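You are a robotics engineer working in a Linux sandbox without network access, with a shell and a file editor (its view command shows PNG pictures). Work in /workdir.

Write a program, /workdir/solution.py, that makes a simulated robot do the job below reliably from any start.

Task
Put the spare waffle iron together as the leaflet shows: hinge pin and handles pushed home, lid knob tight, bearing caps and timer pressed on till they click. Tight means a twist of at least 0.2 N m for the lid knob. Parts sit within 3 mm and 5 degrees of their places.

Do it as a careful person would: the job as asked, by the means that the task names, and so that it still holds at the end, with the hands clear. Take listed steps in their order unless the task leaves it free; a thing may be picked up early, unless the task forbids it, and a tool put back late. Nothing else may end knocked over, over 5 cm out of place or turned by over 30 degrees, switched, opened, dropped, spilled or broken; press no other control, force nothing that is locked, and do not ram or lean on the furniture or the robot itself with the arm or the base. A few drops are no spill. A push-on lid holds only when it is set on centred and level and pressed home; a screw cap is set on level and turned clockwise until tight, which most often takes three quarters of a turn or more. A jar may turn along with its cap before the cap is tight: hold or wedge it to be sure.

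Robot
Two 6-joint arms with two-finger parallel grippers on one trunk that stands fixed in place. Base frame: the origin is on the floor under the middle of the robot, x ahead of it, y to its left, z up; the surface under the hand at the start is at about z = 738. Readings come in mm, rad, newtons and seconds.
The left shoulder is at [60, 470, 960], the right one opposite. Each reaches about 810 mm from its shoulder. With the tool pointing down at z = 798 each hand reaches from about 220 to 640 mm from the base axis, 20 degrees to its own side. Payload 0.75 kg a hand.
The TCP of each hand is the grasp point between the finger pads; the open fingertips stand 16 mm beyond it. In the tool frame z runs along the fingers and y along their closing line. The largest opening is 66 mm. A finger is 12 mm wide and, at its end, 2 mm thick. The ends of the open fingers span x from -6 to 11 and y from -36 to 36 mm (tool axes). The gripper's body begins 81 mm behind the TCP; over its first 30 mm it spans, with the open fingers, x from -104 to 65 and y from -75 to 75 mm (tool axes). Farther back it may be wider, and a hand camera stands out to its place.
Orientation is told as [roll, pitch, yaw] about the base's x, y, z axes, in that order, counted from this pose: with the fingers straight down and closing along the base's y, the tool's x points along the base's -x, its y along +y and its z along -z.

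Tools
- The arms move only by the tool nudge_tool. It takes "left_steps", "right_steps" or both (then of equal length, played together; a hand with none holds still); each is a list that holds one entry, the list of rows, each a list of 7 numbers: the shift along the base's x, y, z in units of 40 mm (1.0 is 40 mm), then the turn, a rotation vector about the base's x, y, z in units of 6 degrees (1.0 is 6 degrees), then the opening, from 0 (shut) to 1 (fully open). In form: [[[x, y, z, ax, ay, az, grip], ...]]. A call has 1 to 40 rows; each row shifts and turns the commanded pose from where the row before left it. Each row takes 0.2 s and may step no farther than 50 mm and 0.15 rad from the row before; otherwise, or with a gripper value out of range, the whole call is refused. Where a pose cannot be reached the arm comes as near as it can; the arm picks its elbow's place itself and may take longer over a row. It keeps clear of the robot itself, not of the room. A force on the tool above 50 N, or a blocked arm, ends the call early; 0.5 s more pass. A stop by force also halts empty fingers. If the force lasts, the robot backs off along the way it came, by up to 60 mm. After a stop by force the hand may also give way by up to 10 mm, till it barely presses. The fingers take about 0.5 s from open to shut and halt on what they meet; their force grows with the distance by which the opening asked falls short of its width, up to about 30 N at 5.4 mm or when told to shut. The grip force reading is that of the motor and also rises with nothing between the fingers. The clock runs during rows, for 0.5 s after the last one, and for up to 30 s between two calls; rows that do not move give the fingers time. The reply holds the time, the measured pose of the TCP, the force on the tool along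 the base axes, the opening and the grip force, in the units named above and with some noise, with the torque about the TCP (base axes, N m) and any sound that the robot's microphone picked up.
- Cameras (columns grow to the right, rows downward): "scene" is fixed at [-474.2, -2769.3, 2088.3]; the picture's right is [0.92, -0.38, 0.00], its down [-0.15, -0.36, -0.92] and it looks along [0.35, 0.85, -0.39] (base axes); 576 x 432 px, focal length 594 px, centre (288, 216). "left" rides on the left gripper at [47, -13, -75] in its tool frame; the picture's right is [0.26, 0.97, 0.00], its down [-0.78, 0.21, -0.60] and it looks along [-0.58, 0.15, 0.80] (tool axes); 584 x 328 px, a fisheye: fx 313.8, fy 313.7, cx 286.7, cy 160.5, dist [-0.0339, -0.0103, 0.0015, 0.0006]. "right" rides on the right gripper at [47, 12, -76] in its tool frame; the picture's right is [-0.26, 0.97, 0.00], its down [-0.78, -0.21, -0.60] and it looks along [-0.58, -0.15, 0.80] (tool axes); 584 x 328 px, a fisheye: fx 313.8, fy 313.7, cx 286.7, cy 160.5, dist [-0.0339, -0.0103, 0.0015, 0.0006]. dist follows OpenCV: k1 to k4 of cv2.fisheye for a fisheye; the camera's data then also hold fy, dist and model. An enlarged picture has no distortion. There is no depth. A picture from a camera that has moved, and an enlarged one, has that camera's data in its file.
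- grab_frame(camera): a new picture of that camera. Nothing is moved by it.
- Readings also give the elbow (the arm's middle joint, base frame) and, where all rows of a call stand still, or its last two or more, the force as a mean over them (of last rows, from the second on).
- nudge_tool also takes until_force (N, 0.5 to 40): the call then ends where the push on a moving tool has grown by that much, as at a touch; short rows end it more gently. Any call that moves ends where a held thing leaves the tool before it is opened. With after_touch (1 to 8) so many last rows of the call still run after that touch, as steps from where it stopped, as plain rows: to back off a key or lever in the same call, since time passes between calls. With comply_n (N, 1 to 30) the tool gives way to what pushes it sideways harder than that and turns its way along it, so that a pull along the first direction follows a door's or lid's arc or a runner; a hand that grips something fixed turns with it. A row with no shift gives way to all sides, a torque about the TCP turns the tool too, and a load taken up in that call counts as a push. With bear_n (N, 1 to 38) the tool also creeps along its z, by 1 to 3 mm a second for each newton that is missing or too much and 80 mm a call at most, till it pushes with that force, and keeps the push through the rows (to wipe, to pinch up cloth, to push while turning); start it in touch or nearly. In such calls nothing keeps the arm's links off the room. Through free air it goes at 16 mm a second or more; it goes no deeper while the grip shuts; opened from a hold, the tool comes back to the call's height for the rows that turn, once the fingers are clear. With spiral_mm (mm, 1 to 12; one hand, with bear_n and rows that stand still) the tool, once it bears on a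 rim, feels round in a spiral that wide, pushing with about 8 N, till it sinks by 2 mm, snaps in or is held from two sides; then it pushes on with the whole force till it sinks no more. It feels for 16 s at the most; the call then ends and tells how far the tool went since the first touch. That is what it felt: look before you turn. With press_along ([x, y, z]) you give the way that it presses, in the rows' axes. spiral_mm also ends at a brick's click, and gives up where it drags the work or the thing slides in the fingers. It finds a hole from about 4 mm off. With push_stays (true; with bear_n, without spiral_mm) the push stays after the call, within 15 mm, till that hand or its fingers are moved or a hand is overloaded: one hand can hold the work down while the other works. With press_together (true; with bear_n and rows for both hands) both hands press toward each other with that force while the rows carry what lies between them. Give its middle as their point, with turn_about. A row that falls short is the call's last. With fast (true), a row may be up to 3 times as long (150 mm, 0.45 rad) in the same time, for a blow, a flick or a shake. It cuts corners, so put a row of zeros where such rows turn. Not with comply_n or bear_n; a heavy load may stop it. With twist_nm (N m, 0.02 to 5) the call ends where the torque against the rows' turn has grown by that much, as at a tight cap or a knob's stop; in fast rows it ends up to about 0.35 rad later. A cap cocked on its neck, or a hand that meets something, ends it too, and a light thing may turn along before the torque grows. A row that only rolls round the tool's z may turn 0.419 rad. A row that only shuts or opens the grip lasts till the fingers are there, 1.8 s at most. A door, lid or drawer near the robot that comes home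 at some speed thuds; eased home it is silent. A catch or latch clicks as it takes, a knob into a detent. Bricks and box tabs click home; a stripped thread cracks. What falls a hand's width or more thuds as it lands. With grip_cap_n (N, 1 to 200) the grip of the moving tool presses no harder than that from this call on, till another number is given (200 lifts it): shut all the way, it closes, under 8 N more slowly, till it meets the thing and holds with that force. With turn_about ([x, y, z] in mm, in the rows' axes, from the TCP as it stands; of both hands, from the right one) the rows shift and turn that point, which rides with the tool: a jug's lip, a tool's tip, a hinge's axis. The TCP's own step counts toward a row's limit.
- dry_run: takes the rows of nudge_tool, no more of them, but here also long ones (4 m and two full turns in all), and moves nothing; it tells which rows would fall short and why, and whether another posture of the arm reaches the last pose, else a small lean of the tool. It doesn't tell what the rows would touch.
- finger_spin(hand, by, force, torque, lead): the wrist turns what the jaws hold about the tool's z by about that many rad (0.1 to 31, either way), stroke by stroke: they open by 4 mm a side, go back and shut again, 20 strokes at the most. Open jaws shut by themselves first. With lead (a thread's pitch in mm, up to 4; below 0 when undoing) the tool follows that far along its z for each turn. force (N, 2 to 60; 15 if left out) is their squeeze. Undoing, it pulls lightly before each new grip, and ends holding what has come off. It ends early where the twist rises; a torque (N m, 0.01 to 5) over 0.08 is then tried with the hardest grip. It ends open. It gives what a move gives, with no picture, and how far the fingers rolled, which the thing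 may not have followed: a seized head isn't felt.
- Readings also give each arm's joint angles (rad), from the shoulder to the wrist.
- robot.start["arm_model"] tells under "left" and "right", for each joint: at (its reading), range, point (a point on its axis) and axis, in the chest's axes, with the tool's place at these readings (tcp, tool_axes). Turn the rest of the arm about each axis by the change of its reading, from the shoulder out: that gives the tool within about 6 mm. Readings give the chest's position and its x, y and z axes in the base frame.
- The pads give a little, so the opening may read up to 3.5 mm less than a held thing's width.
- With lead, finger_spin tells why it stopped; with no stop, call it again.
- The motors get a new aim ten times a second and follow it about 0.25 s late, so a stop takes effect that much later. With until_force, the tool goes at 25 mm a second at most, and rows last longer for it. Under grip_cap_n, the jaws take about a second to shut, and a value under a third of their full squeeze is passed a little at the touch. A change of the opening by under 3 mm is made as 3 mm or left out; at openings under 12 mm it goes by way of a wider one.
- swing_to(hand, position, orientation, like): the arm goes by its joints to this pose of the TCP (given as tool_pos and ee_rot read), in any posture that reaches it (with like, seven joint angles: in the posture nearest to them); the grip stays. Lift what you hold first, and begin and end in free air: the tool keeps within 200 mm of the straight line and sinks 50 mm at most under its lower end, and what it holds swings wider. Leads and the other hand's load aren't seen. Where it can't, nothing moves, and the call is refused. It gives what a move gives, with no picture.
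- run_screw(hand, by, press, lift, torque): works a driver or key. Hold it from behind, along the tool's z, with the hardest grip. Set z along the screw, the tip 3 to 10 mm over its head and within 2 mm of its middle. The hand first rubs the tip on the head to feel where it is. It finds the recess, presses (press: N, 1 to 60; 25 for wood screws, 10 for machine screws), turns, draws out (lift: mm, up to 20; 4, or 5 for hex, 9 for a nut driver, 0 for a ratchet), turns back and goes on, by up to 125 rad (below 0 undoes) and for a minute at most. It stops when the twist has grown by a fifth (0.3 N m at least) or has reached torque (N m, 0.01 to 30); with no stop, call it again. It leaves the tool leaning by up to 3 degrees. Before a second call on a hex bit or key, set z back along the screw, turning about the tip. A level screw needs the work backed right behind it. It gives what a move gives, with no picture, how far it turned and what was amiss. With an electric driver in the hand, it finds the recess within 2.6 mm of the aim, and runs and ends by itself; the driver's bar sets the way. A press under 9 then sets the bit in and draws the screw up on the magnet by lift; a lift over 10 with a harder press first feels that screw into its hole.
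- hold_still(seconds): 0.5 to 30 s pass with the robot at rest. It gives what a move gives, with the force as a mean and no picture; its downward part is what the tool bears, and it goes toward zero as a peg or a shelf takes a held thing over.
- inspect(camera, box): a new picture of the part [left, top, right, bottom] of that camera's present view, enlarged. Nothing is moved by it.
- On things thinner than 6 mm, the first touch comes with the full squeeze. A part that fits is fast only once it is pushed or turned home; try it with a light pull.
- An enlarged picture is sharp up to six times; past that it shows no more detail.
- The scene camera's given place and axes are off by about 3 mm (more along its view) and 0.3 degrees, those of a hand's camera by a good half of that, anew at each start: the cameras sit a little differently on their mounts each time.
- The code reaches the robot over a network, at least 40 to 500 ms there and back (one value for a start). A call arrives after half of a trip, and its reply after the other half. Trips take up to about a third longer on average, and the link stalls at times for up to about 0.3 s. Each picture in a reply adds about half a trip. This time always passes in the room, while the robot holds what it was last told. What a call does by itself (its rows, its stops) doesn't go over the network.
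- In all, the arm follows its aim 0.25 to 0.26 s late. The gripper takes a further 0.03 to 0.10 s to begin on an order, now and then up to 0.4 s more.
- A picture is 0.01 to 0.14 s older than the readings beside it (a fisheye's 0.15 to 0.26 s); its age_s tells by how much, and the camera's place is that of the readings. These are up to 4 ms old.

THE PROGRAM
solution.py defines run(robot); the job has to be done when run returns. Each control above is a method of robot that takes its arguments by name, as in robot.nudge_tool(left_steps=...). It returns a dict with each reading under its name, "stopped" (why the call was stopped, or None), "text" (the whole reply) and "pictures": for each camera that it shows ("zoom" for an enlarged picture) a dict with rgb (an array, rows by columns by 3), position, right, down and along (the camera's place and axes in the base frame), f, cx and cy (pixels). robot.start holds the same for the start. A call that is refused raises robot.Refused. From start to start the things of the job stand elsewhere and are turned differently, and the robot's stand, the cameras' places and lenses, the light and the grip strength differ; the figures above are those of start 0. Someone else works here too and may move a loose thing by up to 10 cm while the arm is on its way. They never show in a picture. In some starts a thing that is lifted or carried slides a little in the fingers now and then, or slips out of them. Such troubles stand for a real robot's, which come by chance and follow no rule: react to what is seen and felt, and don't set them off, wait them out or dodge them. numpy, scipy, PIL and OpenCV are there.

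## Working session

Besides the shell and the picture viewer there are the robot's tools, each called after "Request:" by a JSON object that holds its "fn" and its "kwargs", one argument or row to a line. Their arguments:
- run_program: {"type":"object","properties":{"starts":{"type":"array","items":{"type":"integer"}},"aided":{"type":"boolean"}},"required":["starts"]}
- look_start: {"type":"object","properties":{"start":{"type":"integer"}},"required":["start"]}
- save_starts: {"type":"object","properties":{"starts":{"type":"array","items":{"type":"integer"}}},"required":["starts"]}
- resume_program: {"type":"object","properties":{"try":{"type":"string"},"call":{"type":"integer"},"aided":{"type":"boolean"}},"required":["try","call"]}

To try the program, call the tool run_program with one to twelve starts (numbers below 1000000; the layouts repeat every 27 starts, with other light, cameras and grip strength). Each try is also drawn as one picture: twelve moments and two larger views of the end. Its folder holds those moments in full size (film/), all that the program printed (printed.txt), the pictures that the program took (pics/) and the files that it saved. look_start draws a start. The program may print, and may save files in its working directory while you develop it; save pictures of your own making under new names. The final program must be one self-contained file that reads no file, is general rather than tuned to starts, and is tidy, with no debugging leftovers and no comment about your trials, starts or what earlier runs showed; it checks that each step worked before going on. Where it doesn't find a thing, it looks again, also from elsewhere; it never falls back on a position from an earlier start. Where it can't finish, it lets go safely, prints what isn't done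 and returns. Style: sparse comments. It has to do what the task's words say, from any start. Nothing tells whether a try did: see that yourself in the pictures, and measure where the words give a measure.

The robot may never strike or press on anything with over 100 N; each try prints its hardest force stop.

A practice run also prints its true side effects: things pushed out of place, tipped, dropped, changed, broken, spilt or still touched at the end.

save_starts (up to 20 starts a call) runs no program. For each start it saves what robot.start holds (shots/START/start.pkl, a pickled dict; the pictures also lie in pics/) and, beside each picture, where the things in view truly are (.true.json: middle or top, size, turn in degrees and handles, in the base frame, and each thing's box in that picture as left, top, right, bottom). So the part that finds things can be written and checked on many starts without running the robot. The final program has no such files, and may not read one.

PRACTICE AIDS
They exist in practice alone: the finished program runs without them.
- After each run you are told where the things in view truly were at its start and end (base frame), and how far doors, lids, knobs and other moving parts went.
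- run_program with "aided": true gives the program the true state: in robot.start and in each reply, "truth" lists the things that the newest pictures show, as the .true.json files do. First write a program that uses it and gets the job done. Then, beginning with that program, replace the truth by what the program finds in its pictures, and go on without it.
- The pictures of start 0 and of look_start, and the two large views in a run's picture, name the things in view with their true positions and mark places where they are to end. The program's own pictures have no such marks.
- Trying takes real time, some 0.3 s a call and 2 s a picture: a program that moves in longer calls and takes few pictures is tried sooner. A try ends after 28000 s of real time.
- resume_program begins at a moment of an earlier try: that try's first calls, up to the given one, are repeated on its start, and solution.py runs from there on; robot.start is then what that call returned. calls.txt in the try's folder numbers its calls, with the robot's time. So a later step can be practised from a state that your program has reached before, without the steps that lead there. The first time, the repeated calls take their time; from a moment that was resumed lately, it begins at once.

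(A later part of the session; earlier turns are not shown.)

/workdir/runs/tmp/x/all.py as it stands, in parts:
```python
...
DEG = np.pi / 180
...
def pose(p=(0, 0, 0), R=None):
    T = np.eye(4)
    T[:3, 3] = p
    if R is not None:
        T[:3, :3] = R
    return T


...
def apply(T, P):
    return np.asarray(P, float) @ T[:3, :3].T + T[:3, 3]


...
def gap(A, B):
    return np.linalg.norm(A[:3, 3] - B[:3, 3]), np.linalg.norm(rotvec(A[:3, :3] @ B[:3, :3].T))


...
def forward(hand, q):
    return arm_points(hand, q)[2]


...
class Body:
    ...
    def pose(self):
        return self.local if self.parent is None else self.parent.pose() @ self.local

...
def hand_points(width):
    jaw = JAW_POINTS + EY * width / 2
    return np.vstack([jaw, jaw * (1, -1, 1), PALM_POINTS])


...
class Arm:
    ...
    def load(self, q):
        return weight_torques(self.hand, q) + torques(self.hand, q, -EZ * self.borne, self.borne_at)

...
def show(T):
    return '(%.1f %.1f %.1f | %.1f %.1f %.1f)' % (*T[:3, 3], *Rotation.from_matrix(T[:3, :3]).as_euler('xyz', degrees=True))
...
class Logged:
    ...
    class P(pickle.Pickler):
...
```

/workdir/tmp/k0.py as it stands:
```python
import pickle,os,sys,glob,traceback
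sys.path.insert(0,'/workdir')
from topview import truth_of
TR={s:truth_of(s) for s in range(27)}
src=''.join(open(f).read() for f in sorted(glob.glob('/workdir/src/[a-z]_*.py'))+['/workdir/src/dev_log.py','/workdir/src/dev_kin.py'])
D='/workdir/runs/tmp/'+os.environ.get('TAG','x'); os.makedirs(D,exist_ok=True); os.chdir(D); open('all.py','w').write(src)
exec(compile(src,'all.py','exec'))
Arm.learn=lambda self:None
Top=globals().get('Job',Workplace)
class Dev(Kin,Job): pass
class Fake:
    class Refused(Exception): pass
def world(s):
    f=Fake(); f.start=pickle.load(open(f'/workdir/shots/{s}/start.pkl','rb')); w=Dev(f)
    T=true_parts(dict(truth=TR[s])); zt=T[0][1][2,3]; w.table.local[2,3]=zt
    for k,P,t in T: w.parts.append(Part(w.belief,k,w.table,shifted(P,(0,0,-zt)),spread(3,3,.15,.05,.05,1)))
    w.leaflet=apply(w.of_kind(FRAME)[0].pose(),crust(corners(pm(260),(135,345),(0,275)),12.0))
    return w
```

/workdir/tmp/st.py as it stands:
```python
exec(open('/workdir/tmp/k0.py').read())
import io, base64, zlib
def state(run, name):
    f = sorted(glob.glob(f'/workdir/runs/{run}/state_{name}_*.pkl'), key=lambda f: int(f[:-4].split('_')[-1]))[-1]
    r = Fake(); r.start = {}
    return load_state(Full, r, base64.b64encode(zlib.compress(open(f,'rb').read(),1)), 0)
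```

View /workdir/tmp/a.png

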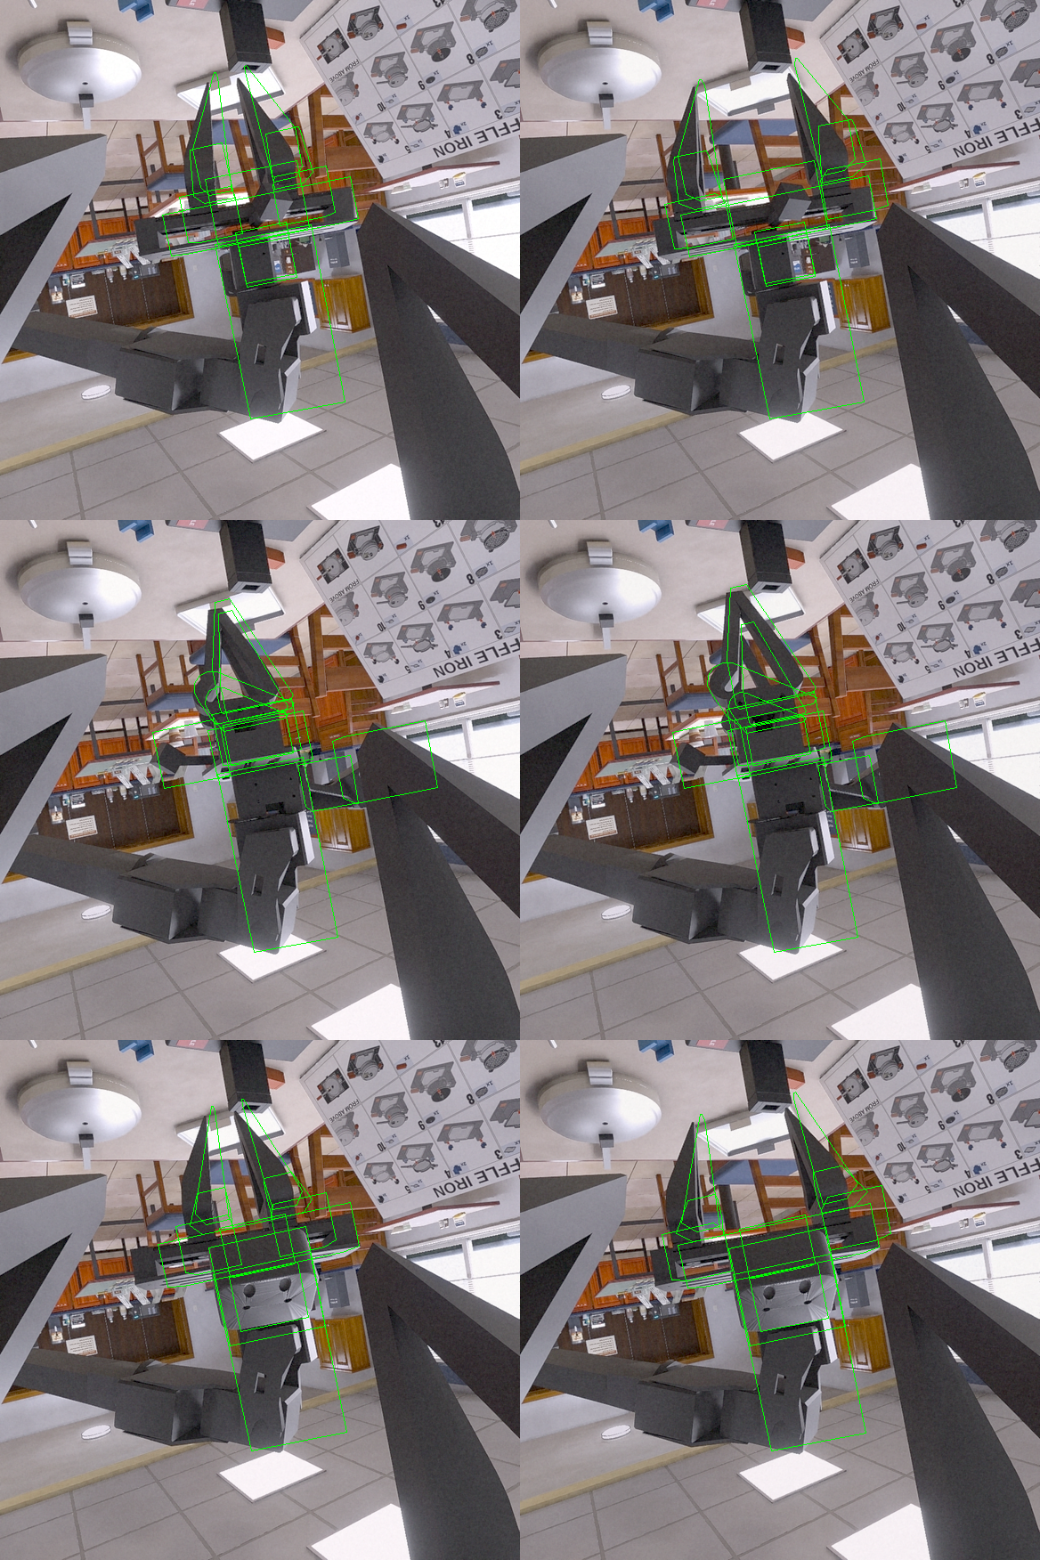

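```bash
cd /workdir && sed -n '812,835p' runs/055_start56/out.txt | cut -c1-170; echo; sed -n '1345,1670p' runs/055_start100/out.txt | grep -v "frame  \|drip pan\|bearing\|eared\|bossed\|housing\|handle\|hinge\| lid  " | cut -c1-170 | head -120
```

```text
    v712 l eared grid    ok  m0.79 n354 s 2.1 d(0.4 -0.1 1.2 | 0.1 -0.1 -0.1) err [2.08 5.3  0.47] 0.6
    v712 l bossed grid   ok  m0.77 n 25 s 3.4 d(-0.6 -0.3 -1.1 | -0.0 0.1 0.0) err [0.97 7.5  0.17] 0.0
      adv c717 l F0.0 left 1.5 off (0.1 -0.0 1.5 | -0.1 -0.0 0.1) w44.0 f[ 2. -2.  3.] dq[-0.1  1.2  0.3 -0.2 -0.4  0.3]
      adv c718 l F0.0 left 0.3 off (0.3 0.2 0.3 | -0.1 -0.0 0.1) w44.0 f[-8.  5.  3.] dq[-0.   1.1 -0.1 -0.2 -0.2  0.2]
      adv c725 l F0.0 left 2.2 off (1.7 0.8 2.2 | -0.1 0.0 0.8) w28.8 f[-2.  9.  2.] dq[ 0.7  1.  -0.3  0.4 -0.4  0.9]
      adv c726 l F0.0 left 1.4 off (2.0 0.1 1.4 | -0.2 -0.1 0.9) w28.8 f[-2.  7.  4.] dq[ 0.7  1.  -0.   0.3 -0.3  0.8]
      adv c727 l F2.0 left 0.4 off (2.2 -0.2 0.4 | -0.3 -0.1 0.8) w28.8 f[2. 1. 8.] dq[ 0.8  1.   0.6  0.3 -0.1  1.1]
    v732 l eared grid    ok  m0.80 n344 s 9.5 d(7.7 1.1 0.8 | -0.0 -0.0 -4.5) err [-1.19  4.16  0.24] 0.9
    v732 l frame         ok  m0.70 n111 s 8.8 d(-0.4 0.2 0.2 | 0.0 -0.1 -0.1) err [-0.16  2.82  0.12] 0.6
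    v734 l eared grid    ok  m0.81 n369 s 1.1 d(0.4 0.4 0.3 | 0.2 -0.0 0.0) err [-0.79  3.9   0.3 ] 0.9
      adv c738 l F0.0 left 1.1 off (-0.1 -0.5 1.2 | -0.0 0.0 -0.1) w17.6 f[-6.  5.  8.] dq[-0.4  1.1 -0.5 -0.8 -0.1  0.9]
      adv c739 l F0.0 left 1.1 off (0.8 -1.4 1.6 | -0.2 -0.5 -0.2) w17.2 f[-5.  2. 10.] dq[-0.5  1.1 -0.4  0.3 -0.2 -0.2]
      adv c740 l F2.0 left 0.9 off (0.9 -1.1 1.5 | -0.3 -0.4 0.0) w18.0 f[-1. -1.  6.] dq[-0.6  1.3  0.1  0.1 -0.2 -0.1]
    v742 r eared grid    ok  m0.82 n286 s 0.4 d(-0.5 -0.5 -0.1 | 0.1 0.0 -0.2) err [-1.41  3.89  0.25] 0.8
    v742 r frame         ok  m0.79 n238 s 4.5 d(0.1 1.2 0.2 | -0.1 -0.0 0.2) err [-0.01  2.82  0.07] 0.6
    v742 r drip pan      ok  m0.79 n 42 s 3.3 d(-0.6 0.2 -0.4 | 0.2 -0.1 -0.2) err [-0.12  3.12 -0.9 ] 1.0
      adv c746 r F0.0 left 0.6 off (1.2 2.2 2.1 | 0.4 -0.1 0.2) w43.6 f[-1. -4.  3.] dq[-0.2  1.3  0.1  0.  -0.4 -0. ]
   !! call 747 nudge_tool {'stopped': 'stopped in row 1 (left hand): the force on the tool passed its limit at 50 N (the readings are from after the stop); the commanded 
    v751 l eared grid    ok  m0.80 n243 s 1.2 d(0.1 0.8 -1.3 | -1.2 -0.4 0.5) err [-1.45  3.88  2.87] 0.5
    v752 r eared grid    ok  m0.72 n272 s 5.5 d(0.0 -1.3 -1.2 | -0.3 0.1 -0.2) err [-1.82  3.39  2.31] 0.3
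    v752 r frame         ok  m0.70 n129 s 6.4 d(0.6 0.9 0.1 | 0.0 -0.1 0.1) err [ 0.21  2.72 -0.02] 0.6
    v755 l eared grid    ok  m0.82 n243 s 0.8 d(0.2 -0.1 0.4 | -0.2 -0.4 0.1) err [0.4  3.94 2.9 ] 0.6
    v756 r eared grid    ok  m0.77 n268 s 3.2 d(-0.3 -0.6 -0.9 | -0.3 0.2 -0.0) err [0.23 4.14 2.43] 0.6
    v756 r housing       ok  m0.68 n239 s 7.9 d(-1.3 -0.8 0.8 | 0.3 -0.1 0.1) err [0.86 2.5  0.5 ] -0.2

== take timer right c1117 r 690 tilt 40 slant 0
    v1119 r timer         ok  m0.73 n178 s 0.8 d(-0.6 0.6 0.2 | 0.0 -0.0 -0.3) err [-1.43  1.9   1.71] -0.8
      adv c1125 r F0.0 left 3.0 off (-0.8 -0.2 3.1 | -0.1 0.0 -0.1) w52.0 f[-13.   1.   5.] dq[-0.   0.9  0.3  1.4 -0.8 -1.5]
      adv c1126 r F0.0 left -0.5 off (0.5 0.0 -0.1 | -0.1 -0.2 0.2) w52.0 f[-19.   1.   5.] dq[-0.   0.8  0.2  0.6 -0.6 -0.5]
    v1130 r timer         ok  m0.69 n159 s 5.4 d(2.1 -0.1 0.6 | -0.3 -4.6 0.2) err [-4.16  2.92  1.5 ] -0.4
   held w35.0 (2.0 -0.0 -0.9 | -0.3 5.1 -0.0)
    v1134 r timer         ok  m0.75 n160 s 0.4 d(0.4 0.1 -0.0 | 0.2 0.4 -0.3) err [-5.13  3.13  2.82] 0.3
    v1135 l timer         BAD m0.66 n274 s37.6 d(0.0 0.1 1.4 | 0.5 2.9 -0.6) err [-5.2   3.7   3.01] 0.4
    v1135 l lid knob      ok  m0.76 n154 s 1.4 d(-0.4 0.6 0.6 | -0.4 -0.2 -0.2) err [-4.69  3.39  1.09] -0.0
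    v1140 r timer         ok  m0.76 n160 s 0.2 d(0.3 0.1 0.0 | 0.2 -0.1 -0.1) err [-4.6   3.15  2.13] -0.5
    v1141 l timer         BAD m0.69 n275 s40.1 d(0.1 0.2 1.2 | 0.2 2.7 -0.5) err [-4.63  3.04  1.9 ] -0.5
    v1141 l lid knob      ok  m0.73 n154 s 1.3 d(-0.3 0.5 0.6 | -0.2 -0.2 -0.1) err [-4.7   3.42  1.21] -0.0
      adv c1143 r F0.0 left 8.0 off (0.6 0.4 8.0 | 0.3 -0.2 -0.1) w35.0 f[2. 0. 4.] dq[-0.1  0.7  0.5  0.1  0.   0.1]
      adv c1144 r F0.0 left 6.0 off (0.8 -0.9 6.0 | -0.1 -0.5 -0.2) w35.0 f[2. 0. 4.] dq[-0.   0.8  0.5  0.3  0.2 -0.1]
      adv c1145 r F0.0 left 4.1 off (0.6 -0.1 4.1 | 0.0 -0.2 -0.2) w35.0 f[1. 1. 4.] dq[ 0.1  0.7  0.6  0.5  0.1 -0.3]
      adv c1146 r F0.0 left 3.2 off (0.6 0.1 3.2 | 0.3 -0.1 -0.1) w35.0 f[ 2. -1.  6.] dq[ 0.2  0.7  0.7  0.3 -0.3 -0.2]
      adv c1147 r F1.8 left 1.6 off (0.1 -0.5 1.6 | 0.2 -0.1 -0.3) w35.0 f[2. 0. 6.] dq[ 0.2  0.9  0.5 -0.2 -0.   0.1]
      adv c1148 r F1.8 left 1.1 off (0.5 -0.6 1.1 | 0.1 -0.0 -0.2) w35.0 f[ 1. -2.  7.] dq[ 0.2  0.9  0.6  0.1 -0.3 -0.4]
      adv c1149 r F0.0 left 1.6 off (1.0 -0.3 1.6 | 0.1 -0.2 -0.4) w35.0 f[ 4. -0.  6.] dq[ 0.1  0.8  0.6  0.4  0.1 -0.5]
      adv c1150 r F1.9 left 1.6 off (0.6 -0.3 1.6 | 0.1 -0.2 -0.3) w35.0 f[3. 0. 7.] dq[ 0.1  1.   0.7  0.3  0.2 -0.4]
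      adv c1151 r F4.4 left 0.9 off (0.4 -0.3 0.9 | 0.2 -0.0 -0.2) w35.0 f[1. 0. 8.] dq[ 0.2  1.1  0.9 -0.1  0.  -0.3]
      adv c1152 r F4.4 left 0.9 off (0.4 -0.3 0.9 | 0.2 -0.0 -0.2) w35.0 f[3. 0. 8.] dq[ 0.2  1.1  0.9 -0.4 -0.  -0.3]
      adv c1153 r F5.0 left 0.6 off (0.2 -0.4 0.6 | 0.2 -0.3 0.0) w35.0 f[ 5.  0. 11.] dq[ 0.2  1.2  0.8 -0.5 -0.1  0.3]
    v1154 r timer         ok  m0.76 n159 s 0.1 d(0.1 0.1 0.1 | 0.1 -0.1 -0.2) err [-4.74  3.1   2.58] -0.7
    v1154 r lid knob      ok  m0.70 n 17 s 3.3 d(-0.1 -0.2 -0.5 | -0.1 0.2 0.0) err [-4.78  3.11  1.16] 0.0
    v1155 l timer         ok  m0.71 n275 s34.3 d(-0.2 0.2 1.0 | 0.3 2.8 -0.3) err [-4.64  2.61  3.17] -0.9
    v1155 l lid knob      ok  m0.75 n153 s 1.0 d(-0.3 0.5 0.5 | -0.2 -0.2 -0.1) err [-4.75  3.34  1.2 ] -0.0
   REPORT c1155 timer vs seat (1.9 0.4 5.4 | 0.4 0.9 -0.5) truth [428.0, -193.0, 932.0] z[920.0, 944.0] yaw -88.0 tilt 5
    v1160 r lid knob      ok  m0.49 n 69 s 3.3 d(-0.0 0.3 0.5 | -0.3 0.0 -0.0) err [-5.12  3.64  1.45] 0.0
    v1160 r timer         ok  m0.73 n240 s16.5 d(1.2 0.3 8.7 | -0.5 6.6 0.0) err [-5.07  4.23  4.92] 0.6
    v1161 l lid knob      ok  m0.75 n153 s 0.9 d(-0.2 0.2 0.4 | -0.0 -0.1 -0.1) err [-5.09  3.52  1.51] -0.0
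    v1161 l timer         ok  m0.72 n336 s 3.4 d(-0.4 -0.5 0.3 | -1.1 0.9 0.3) err [-5.33  4.4   5.1 ] 0.9
   REPORT c1161 timer vs seat (0.2 0.0 8.2 | -1.4 6.4 0.2) truth [428.0, -193.0, 934.0] z[921.0, 947.0] yaw -89.0 tilt 6
    v1163 l lid knob      ok  m0.76 n152 s 0.9 d(-0.3 0.2 0.4 | -0.0 -0.2 -0.2) err [-5.11  3.56  1.53] -0.0
    v1163 l timer         ok  m0.73 n335 s 1.3 d(-0.7 -0.8 0.5 | -0.7 0.3 0.0) err [-5.63  4.62  5.28] 1.0
    v1164 r lid knob      ok  m0.83 n141 s 1.5 d(0.1 -0.1 0.4 | 0.1 0.0 -0.2) err [-4.97  3.56  1.57] -0.0
    v1164 r timer         ok  m0.80 n337 s 0.6 d(0.1 0.0 -0.1 | 0.0 0.2 -0.2) err [-5.58  4.6   5.37] 0.9
   REPORT c1164 timer vs seat (0.2 -0.2 8.3 | -2.0 6.9 0.1) truth [428.0, -193.0, 934.0] z[921.0, 947.0] yaw -89.0 tilt 6
    v1166 l lid knob      ok  m0.78 n112 s 1.9 d(-0.2 0.1 0.6 | -0.2 -0.4 -0.3) err [-5.08  2.75  1.75] -0.0
    v1166 l timer         ok  m0.79 n343 s 1.9 d(-1.1 -0.7 1.3 | 0.6 -0.7 -0.0) err [-5.73  3.98  5.95] 0.9
    v1167 r lid knob      ok  m0.82 n141 s 1.8 d(0.1 0.1 0.3 | 0.1 0.1 -0.1) err [-5.08  3.37  2.02] -0.0
    v1167 r timer         ok  m0.79 n337 s 1.6 d(0.2 0.0 -0.4 | -0.2 0.3 -0.3) err [-5.57  4.33  5.76] 0.8
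   REPORT c1167 timer vs seat (0.3 -0.2 8.5 | -1.7 6.7 0.0) truth [428.0, -193.0, 934.0] z[921.0, 947.0] yaw -89.0 tilt 6
TROUBLE c1167 Trouble('the timer does not sit in its place') | <lambda> do_step fit_clip insist
    v1169 r lid knob      ok  m0.79 n 47 s 0.6 d(0.1 -0.1 -0.1 | -0.1 0.0 -0.0) err [-5.37  2.58  1.91] 0.0
== take timer right c1169 r 459 tilt 7 slant 0
    v1172 r timer         ok  m0.71 n200 s 2.3 d(-0.7 0.6 -0.7 | 0.2 0.1 -0.8) err [-5.38  4.08  5.67] -0.0
    v1172 r lid knob      ok  m0.80 n 85 s 1.3 d(-0.0 0.0 0.2 | -0.0 0.1 -0.2) err [-5.03  2.83  1.97] 0.0
      adv c1176 r F0.0 left -1.1 off (-1.2 -0.2 -1.1 | -0.2 0.3 0.1) w52.0 f[0. 0. 4.] dq[-0.1  1.   0.1  0.4  0.1 -0.3]
    v1179 r timer         ok  m0.79 n218 s 2.1 d(0.3 -0.2 -0.3 | 0.9 0.4 0.4) err [-5.59  3.71  5.89] 0.7
   held w35.2 (-0.4 0.3 -1.1 | 0.8 -0.5 -0.3)
    v1182 r timer         ok  m0.76 n226 s 0.9 d(-0.1 0.1 0.2 | 0.8 0.2 0.1) err [-5.7   3.38  3.35] 0.1
    v1182 r lid knob      ok  m0.84 n 37 s 2.9 d(-0.4 0.2 0.3 | -0.0 -0.0 -0.1) err [-4.32  2.87  2.05] -0.0
    v1183 l timer         ok  m0.77 n256 s 1.6 d(-0.6 0.4 -0.1 | -0.2 -0.3 0.2) err [-5.48  3.37  3.04] 0.2
    v1183 l lid knob      ok  m0.77 n154 s 1.0 d(-0.4 0.4 0.4 | -0.0 -0.2 0.0) err [-4.33  2.92  2.03] 0.0
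    v1186 r timer         ok  m0.79 n227 s 0.5 d(0.1 -0.0 0.2 | 0.2 0.3 0.1) err [-5.12  3.13  2.31] 0.5
    v1186 r lid knob      ok  m0.77 n114 s 2.0 d(-0.1 -0.0 0.3 | 0.0 0.1 -0.4) err [-4.46  2.91  2.  ] 0.0
    v1187 l timer         ok  m0.78 n250 s 3.5 d(-0.2 -0.1 0.5 | 0.5 -0.8 0.3) err [-4.99  3.02  2.4 ] 0.7
    v1187 l lid knob      ok  m0.75 n154 s 0.9 d(-0.3 0.3 0.3 | -0.0 -0.1 -0.0) err [-4.54  2.92  2.04] -0.0
      adv c1189 r F0.0 left 6.3 off (0.4 0.2 6.3 | 0.1 -0.1 -0.0) w35.2 f[2. 1. 5.] dq[-0.   0.8  0.5 -0.1  0.  -0.2]
      adv c1190 r F0.0 left 3.4 off (0.2 0.0 3.4 | 0.1 -0.1 -0.0) w35.2 f[1. 0. 6.] dq[ 0.   0.9  0.5 -0.1 -0.  -0.2]
      adv c1191 r F0.0 left 2.0 off (0.4 0.1 2.0 | 0.1 -0.1 -0.0) w35.2 f[4. 4. 8.] dq[ 0.1  0.9  0.7 -0.  -0.2 -0.2]
      adv c1192 r F0.0 left 2.0 off (0.5 0.2 2.0 | 0.1 -0.2 -0.0) w35.2 f[4. 1. 8.] dq[ 0.1  1.   0.7  0.  -0.2 -0.3]
      adv c1193 r F2.0 left 1.3 off (0.7 0.1 1.3 | 0.1 -0.2 -0.0) w35.2 f[ 5.  3. 10.] dq[ 0.1  1.1  0.8  0.2 -0.1 -0.3]
      adv c1194 r F0.0 left 2.0 off (0.6 0.1 2.0 | 0.1 -0.2 0.1) w35.2 f[-3. -3.  5.] dq[ 0.1  1.   0.7  0.3 -0.2 -0.2]
      adv c1195 r F2.0 left 2.0 off (0.6 0.1 2.0 | 0.1 -0.2 0.1) w35.2 f[2. 1. 8.] dq[ 0.1  1.2  0.8  0.3 -0.2 -0. ]
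      adv c1196 r F4.7 left 1.5 off (0.3 -0.1 1.5 | 0.1 -0.2 -0.0) w35.2 f[-2. -2.  9.] dq[ 0.1  1.4  0.9  0.3 -0.2  0. ]
      adv c1197 r F5.0 left 1.3 off (0.3 -0.1 1.3 | 0.1 -0.2 -0.2) w35.2 f[ 2.  2. 12.] dq[ 0.1  1.5  0.9  0.3 -0.2 -0.1]
    v1198 r timer         ok  m0.80 n218 s 0.3 d(0.1 -0.2 -0.0 | -0.5 0.4 -0.2) err [-4.73  2.94  2.72] 0.1
    v1198 r lid knob      ok  m0.80 n102 s 1.5 d(-0.1 -0.2 -0.1 | 0.0 -0.0 -0.4) err [-4.94  2.71  1.95] -0.0
    v1199 l timer         ok  m0.82 n251 s 3.2 d(-0.4 0.1 0.1 | 0.8 -0.7 0.3) err [-4.52  3.05  2.65] 0.3
    v1199 l lid knob      ok  m0.76 n155 s 1.3 d(-0.3 0.6 0.2 | -0.0 -0.2 -0.0) err [-5.15  2.97  1.86] 0.0
   REPORT c1199 timer vs seat (0.1 -0.2 5.7 | 0.3 -0.0 -0.4) truth [427.0, -192.0, 931.0] z[921.0, 942.0] yaw -89.0 tilt 1
    v1204 r lid knob      ok  m0.80 n144 s 1.4 d(-0.3 -0.1 0.4 | 0.2 -0.0 -0.2) err [-5.49  3.47  1.97] -0.0
    v1204 r timer         ok  m0.75 n328 s15.8 d(0.5 -0.3 9.2 | -6.1 0.2 -1.3) err [-6.6   3.66  4.38] -0.5
    v1205 l lid knob      ok  m0.77 n155 s 0.7 d(-0.2 0.2 0.4 | -0.0 -0.1 -0.0) err [-5.6   3.27  2.1 ] 0.0
    v1205 l timer         ok  m0.69 n347 s 7.7 d(0.2 -0.2 1.7 | -1.7 -1.0 0.2) err [-6.84  3.19  5.96] -0.4
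   REPORT c1205 timer vs seat (0.3 0.0 8.7 | -6.5 -0.6 -0.9) truth [429.0, -192.0, 934.0] z[921.0, 947.0] yaw -89.0 tilt 8
    v1207 r lid knob      ok  m0.79 n140 s 0.6 d(-0.0 -0.1 0.3 | 0.1 0.1 -0.1) err [-5.43  3.28  2.15] 0.0
    v1207 r timer         ok  m0.81 n343 s 2.1 d(0.2 -0.3 0.1 | -1.1 0.7 0.2) err [-6.95  3.18  5.99] -0.3
    v1208 l lid knob      ok  m0.79 n155 s 0.6 d(-0.2 0.3 0.3 | -0.0 -0.1 -0.0) err [-5.63  3.28  2.17] 0.0
    v1208 l timer         ok  m0.71 n346 s 2.0 d(-0.2 -0.0 0.1 | -0.3 -0.6 -0.1) err [-6.98  3.2   5.95] -0.4
   REPORT c1208 timer vs seat (0.4 0.0 8.6 | -7.8 -0.3 -0.9) truth [429.0, -192.0, 934.0] z[921.0, 947.0] yaw -89.0 tilt 8
    v1210 l lid knob      ok  m0.81 n114 s 2.0 d(-0.3 -0.2 0.4 | -0.1 -0.3 -0.2) err [-5.59  3.12  2.16] 0.0
    v1210 l timer         ok  m0.79 n346 s 0.8 d(-0.3 -0.1 0.2 | 0.4 -0.7 -0.1) err [-6.88  3.24  5.93] -0.4
    v1211 r lid knob      ok  m0.80 n140 s 1.0 d(0.1 0.0 0.2 | 0.1 0.1 -0.1) err [-5.73  3.34  2.26] -0.0
    v1211 r timer         ok  m0.81 n343 s 3.2 d(0.1 -0.0 -0.1 | -0.3 0.7 0.1) err [-7.03  3.31  5.77] -0.4
   REPORT c1211 timer vs seat (0.4 0.1 8.4 | -7.7 -0.4 -0.8) truth [429.0, -192.0, 934.0] z[921.0, 947.0] yaw -89.0 tilt 8
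TROUBLE c1211 Trouble('the timer does not sit in its place') | <lambda> do_step fit_clip insist
    v1213 r lid knob      ok  m0.79 n 48 s 0.9 d(-0.1 -0.1 -0.2 | -0.1 -0.0 -0.0) err [-5.98  2.71  2.17] 0.0
== take timer right c1213 r 462 tilt 8 slant 0
    v1216 r timer         ok  m0.79 n199 s 2.1 d(-0.5 0.6 -0.1 | 0.2 0.2 0.0) err [-6.68  3.2   5.66] -0.4
    v1216 r lid knob      ok  m0.79 n 95 s 3.3 d(0.6 0.1 0.2 | 0.1 0.1 -0.1) err [-5.64  2.91  2.24] -0.0
      adv c1221 r F0.0 left 3.6 off (0.9 0.6 3.5 | 0.0 -0.2 -0.2) w52.0 f[-3. -2.  1.] dq[ 0.1  0.7  0.7  0.  -0.3 -0.1]
      adv c1222 r F0.0 left 0.8 off (0.5 1.0 0.7 | -0.1 -0.1 -0.1) w52.0 f[2. 2. 4.] dq[-0.1  0.5  1.   0.3 -0.6 -0.3]
    v1225 r timer         ok  m0.79 n221 s 1.6 d(-0.2 -0.4 -0.7 | -0.6 0.9 0.3) err [-6.07  3.69  5.13] -0.2
   held w35.2 (1.0 0.2 1.1 | -0.6 -0.9 -0.2)
    v1228 r timer         ok  m0.75 n228 s 0.2 d(-0.2 -0.1 0.0 | 0.0 0.3 0.0) err [-5.93  3.01  3.41] 0.5
    v1228 r lid knob      ok  m0.86 n 42 s 1.0 d(-0.1 0.2 0.3 | -0.0 -0.0 -0.0) err [-5.62  3.16  2.24] 0.0
    v1229 l timer         ok  m0.77 n256 s 1.5 d(-0.2 0.4 0.4 | -0.1 -0.5 0.2) err [-6.06  2.57  3.57] 0.6
    v1229 l lid knob      ok  m0.77 n155 s 0.5 d(-0.3 0.3 0.3 | -0.0 -0.1 0.0) err [-5.59  3.09  2.3 ] 0.0
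    v1233 r timer         ok  m0.79 n228 s 0.2 d(0.0 -0.0 0.1 | 0.1 0.3 0.0) err [-4.93  2.8   3.28] 0.5
    v1233 r lid knob      ok  m0.78 n117 s 1.6 d(-0.1 -0.2 0.0 | 0.1 0.1 -0.2) err [-5.58  3.06  2.24] 0.0
    v1234 l timer         ok  m0.80 n253 s 2.8 d(-0.2 0.0 0.2 | 0.4 -0.7 0.2) err [-5.03  2.79  3.51] 0.6
    v1234 l lid knob      ok  m0.76 n156 s 0.8 d(-0.3 0.2 0.2 | -0.0 -0.1 0.0) err [-5.65  3.07  2.25] -0.0
      adv c1236 r F0.0 left 5.1 off (0.7 -0.9 5.1 | -0.3 0.1 -0.2) w35.2 f[3. 3. 4.] dq[-0.1  0.6  0.6  0.1 -0.3 -0.1]
      adv c1237 r F0.0 left 2.8 off (0.2 -0.0 2.8 | -0.1 -0.2 -0.1) w35.2 f[5. 3. 3.] dq[-0.1  0.5  0.6  0.4 -0.3 -0.3]
      adv c1238 r F0.0 left 1.7 off (0.3 -0.0 1.7 | -0.1 -0.3 -0.1) w35.2 f[2. 2. 9.] dq[-0.1  1.   0.7  0.4 -0.3 -0.5]
      adv c1239 r F2.0 left 1.6 off (1.4 -0.1 1.6 | -0.0 -0.3 -0.1) w35.2 f[ 2.  1. 10.] dq[-0.1  1.1  1.   0.4 -0.3 -0.4]
      adv c1240 r F0.0 left 2.1 off (0.3 0.1 2.1 | -0.1 -0.3 -0.1) w35.2 f[-6. -4.  4.] dq[-0.2  1.   0.8  0.4 -0.4 -0.5]
      adv c1241 r F2.0 left 1.5 off (0.4 0.1 1.5 | 0.0 -0.3 -0.1) w35.2 f[ 6.  4. 11.] dq[-0.3  1.2  0.7  0.3 -0.1 -0.5]
      adv c1242 r F4.7 left 0.5 off (0.4 -0.1 0.5 | -0.1 -0.1 -0.0) w35.2 f[-3. -2. 10.] dq[-0.3  1.4  1.   0.3 -0.3 -0.3]
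      adv c1243 r F4.7 left 0.5 off (0.4 -0.1 0.5 | -0.1 -0.1 -0.0) w35.2 f[-3. -2. 10.] dq[-0.3  1.4  1.   0.3 -0.3 -0.3]
      adv c1244 r F5.0 left 0.2 off (0.5 -0.1 0.2 | -0.1 -0.1 -0.0) w35.2 f[ 6.  4. 14.] dq[-0.3  1.4  1.   0.3 -0.2 -0.3]
    v1245 r timer         ok  m0.78 n221 s 0.2 d(0.2 -0.2 0.1 | -0.4 -0.4 -0.2) err [-5.63  3.07  2.84] 0.3
    v1245 r lid knob      ok  m0.83 n107 s 0.9 d(-0.0 -0.1 0.0 | -0.1 0.1 -0.2) err [-5.07  2.83  2.2 ] -0.0
    v1246 l timer         ok  m0.82 n253 s 2.9 d(-0.3 0.3 -0.2 | 0.8 -0.8 -0.1) err [-5.34  3.2   2.65] 0.2
    v1246 l lid knob      ok  m0.75 n156 s 0.9 d(-0.3 0.4 0.1 | -0.0 -0.1 0.0) err [-5.1   2.15  2.08] 0.0
   REPORT c1246 timer vs seat (0.2 0.0 4.6 | 0.3 -0.9 -0.4) truth [428.0, -192.0, 930.0] z[920.0, 941.0] yaw -89.0 tilt 1
    v1251 r lid knob      ok  m0.81 n144 s 1.1 d(-0.3 -0.1 0.4 | 0.2 0.0 -0.1) err [-5.45  3.88  2.2 ] 0.0
```

```bash
cd /workdir && cat kin2.sh; grep -n "def toppled" -B8 -A12 src/*.py | cut -d- -f3- | head -40
```

```text
#!/bin/bash
# kin2.sh "list A" "list B"
cd /workdir
OMP_NUM_THREADS=1 OPENBLAS_NUM_THREADS=1 TAG=a python kin.py "$1" a > tmp/kin_a.txt 2>&1 &
OMP_NUM_THREADS=1 OPENBLAS_NUM_THREADS=1 TAG=b python kin.py "$2" a > tmp/kin_b.txt 2>&1; wait
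cat tmp/kin_a.txt tmp/kin_b.txt
python - <<'PY'
import re
for tag in 'ab':
    for b in open(f'/workdir/runs/tmp/{tag}/out.txt').read().split('START ')[1:]:
        if 'TROUBLE' in b: print(b.split()[0], ' '.join(re.findall(r', in (\w+)',b)), '|', b[:b.index('TROUBLE')].strip().split('\n')[-1][:80])
PY


def resting(kind, R):
    """The pose of a part that lies on the table, turned by R."""
    P = kind.skin @ R.T
    return pose((*-P[:, :2].mean(0), -P[:, 2].min()), R)


src/g_find.py:15:def toppled(kind):
    """The ways in which a small part can lie other than upright, so far as they look different."""
    ways = {BLOCK: (ry, rx), CAP: (ry, rx), HANDLE: (rx,), KNOB: (rx,), TIMER: (rx, ry)}.get(kind, ())
    turns = [about(k * np.pi / 2) for about in ways for k in (BOTH if kind is TIMER else (1,))]
    return [resting(kind, R) for R in turns + [rx(np.pi)] * (kind in (BLOCK, CAP, KNOB, TIMER))]


def colours(view):
    """How much each pixel is red, blue, dark, green, or none of these."""
    if not hasattr(view, "colours"):
        rgb = cv2.GaussianBlur(view.rgb.astype(np.float32), (0, 0), 1.0)
        light = rgb.mean(2)
        r, g, b = np.moveaxis(rgb + 8, 2, 0)
```

```bash
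cd /workdir && for f in runs/0{49,51,53,54,55}_*/out.txt; do awk -v f=$f '/^== take/{p=$3" "$4} /adv c/ && $4=="F6.0" && $6>2.5 {print f, p, $2, $3, $6, $15}' $f; done | cut -c6- | head -40
cat > tmp/b2.py <<'EOF'
exec(open('/workdir/tmp/st.py').read())
rows=[]
for f in sorted(glob.glob('/workdir/runs/05[1345]_*/moves.pkl')):
    M=pickle.load(open(f,'rb'))
    for m in M:
        if m['free']:
            h=m['hand']; d=gap(forward(h,m['q']),forward(h,m['aim']+m['sag']+m['bias']))[0]
            rows.append((np.linalg.norm(m['force']),d,f.split('/')[3],m['n'],h,m['force'].round().tolist(),round(m['load'][1],1), np.linalg.norm(m['moment']).round(2)))
print(len(rows),np.percentile([r[0] for r in rows],[50,90,99,99.9]),np.percentile([r[1] for r in rows],[50,90,99,99.9]),np.percentile([r[-1] for r in rows],[50,90,99,99.9]))
for r in sorted(rows,key=lambda r:-r[5][2])[:12]: print('%.0f N %.0f mm'%r[:2],*r[2:])
print()
for r in sorted(rows,key=lambda r:-r[-1])[:10]: print('%.0f N %.0f mm'%r[:2],*r[2:])
EOF
python tmp/b2.py
```

```text
049_start16/out.txt hinge pin c118 r 3.8 w18.8
049_start20/out.txt timer right c269 r 3.2 w35.1
049_start24/out.txt hinge pin c147 r 3.0 w19.0
049_start25/out.txt hinge pin c209 r 2.7 w19.0
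049_start25/out.txt bearing cap c280 r 3.5 w47.8
049_start26/out.txt timer right c188 r 3.3 w35.3
049_start26/out.txt hinge pin c256 r 3.3 w18.7
049_start28/out.txt hinge pin c212 r 3.8 w18.8
049_start28/out.txt timer right c287 r 2.6 w35.1
049_start29/out.txt hinge pin c154 r 4.1 w18.8
049_start33/out.txt timer right c142 r 3.7 w35.0
049_start33/out.txt hinge pin c166 r 2.9 w18.9
051_start27/out.txt hinge pin c131 r 4.1 w18.7
051_start27/out.txt timer right c180 r 2.6 w35.0
051_start30/out.txt housing left c97 l 7.1 w7.2
051_start30/out.txt hinge pin c192 r 2.6 w19.0
051_start30/out.txt lid right c856 r 3.0 w23.5
051_start35/out.txt hinge pin c178 r 2.6 w19.1
051_start36/out.txt housing left c138 l 2.9 w6.8
051_start36/out.txt hinge pin c183 r 4.5 w18.9
051_start37/out.txt hinge pin c228 r 2.8 w19.0
051_start39/out.txt hinge pin c190 r 2.6 w18.9
051_start41/out.txt hinge pin c168 r 3.6 w18.8
051_start42/out.txt timer right c176 r 2.7 w35.2
053_start49/out.txt hinge pin c137 r 5.2 w18.9
053_start50/out.txt hinge pin c205 r 3.9 w18.9
053_start51/out.txt housing left c96 l 6.9 w7.3
053_start51/out.txt hinge pin c142 r 3.3 w18.9
054_start26/out.txt hinge pin c206 r 3.0 w18.7
054_start28/out.txt lid knob c132 r 3.0 w27.7
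054_start28/out.txt hinge pin c202 r 3.6 w18.8
054_start37/out.txt housing left c119 l 7.5 w6.7
054_start37/out.txt hinge pin c222 r 2.7 w19.0
054_start49/out.txt hinge pin c148 r 5.7 w18.9
054_start50/out.txt hinge pin c184 r 3.7 w18.9
055_start100/out.txt housing left c104 l 2.6 w7.8
055_start100/out.txt bossed grid c868 l 25.3 w21.2
055_start100/out.txt bossed grid c877 l 2.9 w21.1
055_start21/out.txt hinge pin c269 r 2.9 w18.7
055_start26/out.txt hinge pin c198 r 2.7 w18.7
12252 [ 7.52 17.47 23.87 27.77] [ 6.68 11.28 15.41 19.9 ] [0.28 0.35 0.52 0.75]
29 N 23 mm 055_start54 977 right [-7.0, -2.0, 28.0] 7.2 2.35
24 N 5 mm 051_start36 15 right [19.0, 11.0, 11.0] 7.7 0.09
23 N 7 mm 053_start49 15 right [19.0, 9.0, 11.0] 7.1 0.28
23 N 5 mm 054_start49 15 right [18.0, 9.0, 11.0] 7.1 0.28
24 N 65 mm 055_start54 864 right [19.0, -11.0, 10.0] 8.9 0.37
19 N 5 mm 054_start21 13 right [15.0, 6.0, 9.0] 6.7 0.13
28 N 9 mm 054_start51 28 left [19.0, -19.0, 9.0] 8.8 0.28
12 N 11 mm 051_start31 845 left [-5.0, 7.0, 8.0] 9.6 0.28
26 N 11 mm 051_start37 15 right [22.0, 12.0, 8.0] 8.5 0.26
19 N 6 mm 055_start21 13 right [16.0, 7.0, 8.0] 6.7 0.15
18 N 4 mm 055_start21 15 right [15.0, 6.0, 8.0] 6.6 0.19
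18 N 7 mm 055_start75 13 right [15.0, 7.0, 8.0] 6.7 0.24

29 N 23 mm 055_start54 977 right [-7.0, -2.0, 28.0] 7.2 2.35
23 N 9 mm 055_start54 714 left [-8.0, 21.0, 4.0] 8.9 1.4
14 N 8 mm 051_start41 487 left [-10.0, 9.0, -4.0] 10.0 0.86
6 N 7 mm 055_start54 902 right [-4.0, -2.0, -4.0] 8.5 0.84
14 N 9 mm 051_start38 526 left [-10.0, 9.0, -4.0] 10.0 0.83
2 N 10 mm 051_start30 91 left [1.0, -1.0, -1.0] 8.1 0.82
3 N 8 mm 051_start35 116 left [2.0, -2.0, -1.0] 7.7 0.82
19 N 4 mm 051_start35 114 left [9.0, -9.0, -14.0] 7.6 0.8
18 N 3 mm 051_start39 114 left [8.0, -8.0, -14.0] 7.5 0.78
19 N 5 mm 051_start41 114 left [9.0, -9.0, -14.0] 8.2 0.78
```

```bash
cd /workdir && grep -n "####\|== take\|TROUBLE\|held w" runs/055_start54/out.txt | sed -n '28,60p' | cut -c1-120; cat > tmp/b1.py <<'EOF'
exec(open('/workdir/tmp/st.py').read())
import sys
run,st,hand,a,b=sys.argv[1:6]
w=state(run,st); arm=getattr(w,hand)
M=pickle.load(open(f'/workdir/runs/{run}/moves.pkl','rb'))
for m in M:
    if int(a)<=m['n']<=int(b) and m['hand']==hand:
        T=arm.pose(m['q']); P=hand_points(40); B=apply(T,P)
        near=[]
        for p in w.parts:
            d,i=cKDTree(apply(p.pose(),p.kind.skin)).query(B); k=d.argmin()
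            near.append((round(d[k]),p.kind.name,P[k].round().tolist()))
        A=arm.pose(m['aim']+m['sag'])
        print(m['n'],show(T),'aim',A[:3,3].round(),'dq',((m['aim']+m['sag']-m['q'])/DEG).round(1),'f',m['force'].round(),'M',m['moment'],'load %.1f'%m['load'][1],sorted(near)[:1])
EOF
python tmp/b1.py 055_start54 s9 right 856 868; python tmp/b1.py 055_start54 s7 left 710 719
```

```text
452:   held w37.1 (0.6 -0.1 0.0 | 0.7 0.0 0.1)
485:#### attempt done=3 housing c448 t944 cpu105
536:#### attempt done=4 bearing cap c496 t1042 cpu118
538:== take bearing cap left c496 r 493 tilt 10 slant 0
545:   held w47.8 (0.4 -0.1 -1.4 | -0.0 1.1 -0.2)
609:#### attempt done=5 bearing cap c554 t1146 cpu123
611:== take bearing cap right c554 r 507 tilt 0 slant 0
617:   held w47.8 (0.3 -0.1 -1.3 | 0.4 0.9 0.0)
679:#### attempt done=6 handle c615 t1254 cpu130
681:== take handle right c615 r 477 tilt 0 slant 0
688:   held w22.8 (-0.9 -0.1 -1.4 | 0.4 -0.1 0.0)
697:== take handle right c637 r 487 tilt 0 slant 0
706:   held w22.8 (0.0 -0.1 -0.1 | 0.5 0.1 0.4)
796:#### attempt done=7 eared grid c702 t1391 cpu140
877:#### attempt done=8 bossed grid c784 t1563 cpu166
879:== take bossed grid left c785 r 589 tilt 30 slant 0
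884:   held w21.3 (0.9 -0.1 -0.6 | -0.3 0.2 0.1)
972:#### attempt done=9 lid c851 t1695 cpu173
974:== take lid right c851 r 398 tilt 0 slant 0
979:   held w23.7 (0.5 -0.2 0.0 | -0.3 6.2 0.3)
996:TROUBLE c867 Trouble('the lid is not seen against its seat') | <lambda> do_step fit_lid install line_up study
1014:== take lid right c884 r 399 tilt 0 slant 0
1019:   held w23.7 (3.3 -0.3 -0.9 | 0.2 0.9 -0.0)
1122:#### attempt done=10 hinge pin c952 t1910 cpu196
1124:== take hinge pin right c952 r 264 tilt 10 slant 0
1129:TROUBLE c954 Trouble('the hinge pin is not where it was') | <lambda> do_step fit_pin plug_in install fetch take tak
1162:== take hinge pin right c963 r 273 tilt 0 slant 0
1168:   held w18.8 (-1.2 0.0 -1.1 | 1.2 0.7 0.3)
1179:== take hinge pin right c989 r 439 tilt 0 slant 0
1185:   held w18.8 (-0.6 -0.2 0.5 | 1.3 1.3 1.4)
1215:TROUBLE c1009 Trouble('the hinge pin is not seen against its seat') | <lambda> do_step fit_pin plug_in install line
1467:TROUBLE c1184 Trouble('no hand gets at the hinge pin') | <lambda> do_step fit_pin plug_in install fetch relay shift
1477:TROUBLE c1186 Trouble('no hand gets at the hinge pin') | <lambda> do_step fit_pin plug_in install fetch relay shift
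856 (449.6 -545.1 815.8 | 180.0 -0.1 -76.4) aim [ 450. -545.  811.] dq [-0.   0.7 -0.   0.2 -0.6 -0.2] f [-9.  1.  3.] M [ 0.12  0.15 -0.04] load 6.5 [(18, 'lid', [8.0, -20.0, 16.0])]
857 (452.1 -544.3 816.0 | -179.8 -0.2 -76.4) aim [ 451. -543.  811.] dq [-0.1  0.6  0.2  0.6 -0.4 -0.5] f [-9.  2.  2.] M [-0.1  -0.09  0.1 ] load 6.5 [(18, 'lid', [8.0, 20.0, 16.0])]
858 (452.3 -542.6 795.5 | -179.5 0.2 -76.1) aim [ 446. -543.  788.] dq [-0.3  0.7  0.7  0.2 -0.5 -0.1] f [ 2. -0.  4.] M [0.01 0.28 0.06] load 6.6 [(7, 'lid', [8.0, 20.0, 16.0])]
859 (450.1 -544.2 790.7 | -180.0 -0.1 -76.6) aim [ 445. -545.  784.] dq [-0.3  0.7  0.5  0.3 -0.3 -0.4] f [-3.  0.  2.] M [-0.04 -0.27 -0.05] load 6.6 [(3, 'lid', [-2.0, 21.0, 16.0])]
860 (450.1 -544.3 790.6 | -180.0 -0.1 -76.6) aim [ 445. -545.  784.] dq [-0.3  0.7  0.5  0.3 -0.3 -0.3] f [-0.  0.  3.] M [ 0.13  0.02 -0.07] load 6.6 [(3, 'lid', [8.0, -20.0, 16.0])]
861 (449.0 -545.9 820.2 | 179.9 -0.1 -77.0) aim [ 452. -546.  825.] dq [-0.  -0.7  0.   0.1 -0.3 -0.1] f [  0.  -0. -14.] M [-0.13 -0.31 -0.09] load 8.5 [(21, 'lid', [8.0, -20.0, 16.0])]
864 (433.4 -234.3 1021.8 | -175.5 6.2 -93.6) aim [ 391. -187. 1007.] dq [ 7.2  0.9  1.4  2.6  0.5 -0.8] f [ 19. -11.  10.] M [-0.26 -0.01 -0.27] load 8.9 [(120, 'bossed grid', [-2.0, 21.0, 16.0])]
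710 (472.6 179.9 760.6 | -179.9 -20.2 4.2) aim [473. 181. 756.] dq [-0.1  0.7 -0.5  0.2  0.3 -0.4] f [-9.  8.  4.] M [-0.39 -0.18 -0.15] load 8.0 [(5, 'eared grid', [9.0, -20.0, 13.0])]
711 (462.9 185.8 763.0 | -179.4 -20.3 7.7) aim [463. 188. 771.] dq [-0.1 -1.2  0.5 -0.1  0.6  1.5] f [ 11. -10. -12.] M [-0.08 -0.06 -0.34] load 8.6 [(1, 'eared grid', [7.0, 20.0, 12.0])]
712 (384.6 167.1 766.1 | -179.7 -20.7 25.9) aim [382. 166. 772.] dq [ 0.3 -1.1  0.6  0.5  0.2  0.7] f [  9. -10. -12.] M [-0.23 -0.04 -0.28] load 8.0 [(59, 'bearing cap', [-30.0, 63.0, -102.0])]
713 (335.1 128.4 767.2 | -179.8 -20.2 36.5) aim [333. 126. 762.] dq [ 0.4  0.9 -0.6  0.2  0.1  0.2] f [-5. 10.  1.] M [-0.25 -0.05 -0.22] load 8.2 [(34, 'bearing cap', [-12.0, 63.0, -102.0])]
714 (306.3 80.3 763.6 | -179.9 -20.4 48.8) aim [301.  71. 760.] dq [ 1.1  1.2 -1.5  0.1  0.1 -1.9] f [-8. 21.  4.] M [-1.22 -0.67 -0.13] load 8.9 [(12, 'bearing cap', [25.0, 63.0, -102.0])]
715 (303.1 65.3 761.8 | 179.6 -20.1 44.7) aim [299.  63. 756.] dq [ 0.6  0.9 -0.3 -0.  -0.3 -1.2] f [-5. 14.  4.] M [-0.03  0.08  0.26] load 9.1 [(9, 'frame', [25.0, 63.0, -74.0])]
716 (301.1 64.5 761.9 | 179.3 -19.8 43.4) aim [301.  64. 767.] dq [-0.  -0.6 -0.   0.1  0.5 -0.2] f [  4. -16.  -8.] M [0.43 0.24 0.2 ] load 9.0 [(12, 'frame', [25.0, 63.0, -74.0])]
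717 (300.7 65.0 762.0 | 179.6 -19.9 43.1) aim [300.  66. 764.] dq [-0.1 -0.3  0.1  0.4  0.5  0. ] f [ 3. -7. -7.] M [-0.23 -0.07 -0.16] load 9.0 [(13, 'frame', [25.0, 63.0, -74.0])]
718 (300.5 65.0 761.9 | 179.7 -19.8 43.1) aim [300.  67. 762.] dq [-0.1 -0.1  0.2  0.3  0.4  0.2] f [  6. -15.  -3.] M [0.43 0.28 0.13] load 9.0 [(13, 'frame', [25.0, 63.0, -74.0])]
719 (299.9 64.1 763.7 | 179.9 -19.6 43.2) aim [298.  60. 763.] dq [ 0.5  0.4 -0.7 -0.1  0.1 -0.5] f [-1.  4. -2.] M [0.14 0.11 0.21] load 8.3 [(13, 'frame', [25.0, 63.0, -74.0])]
```

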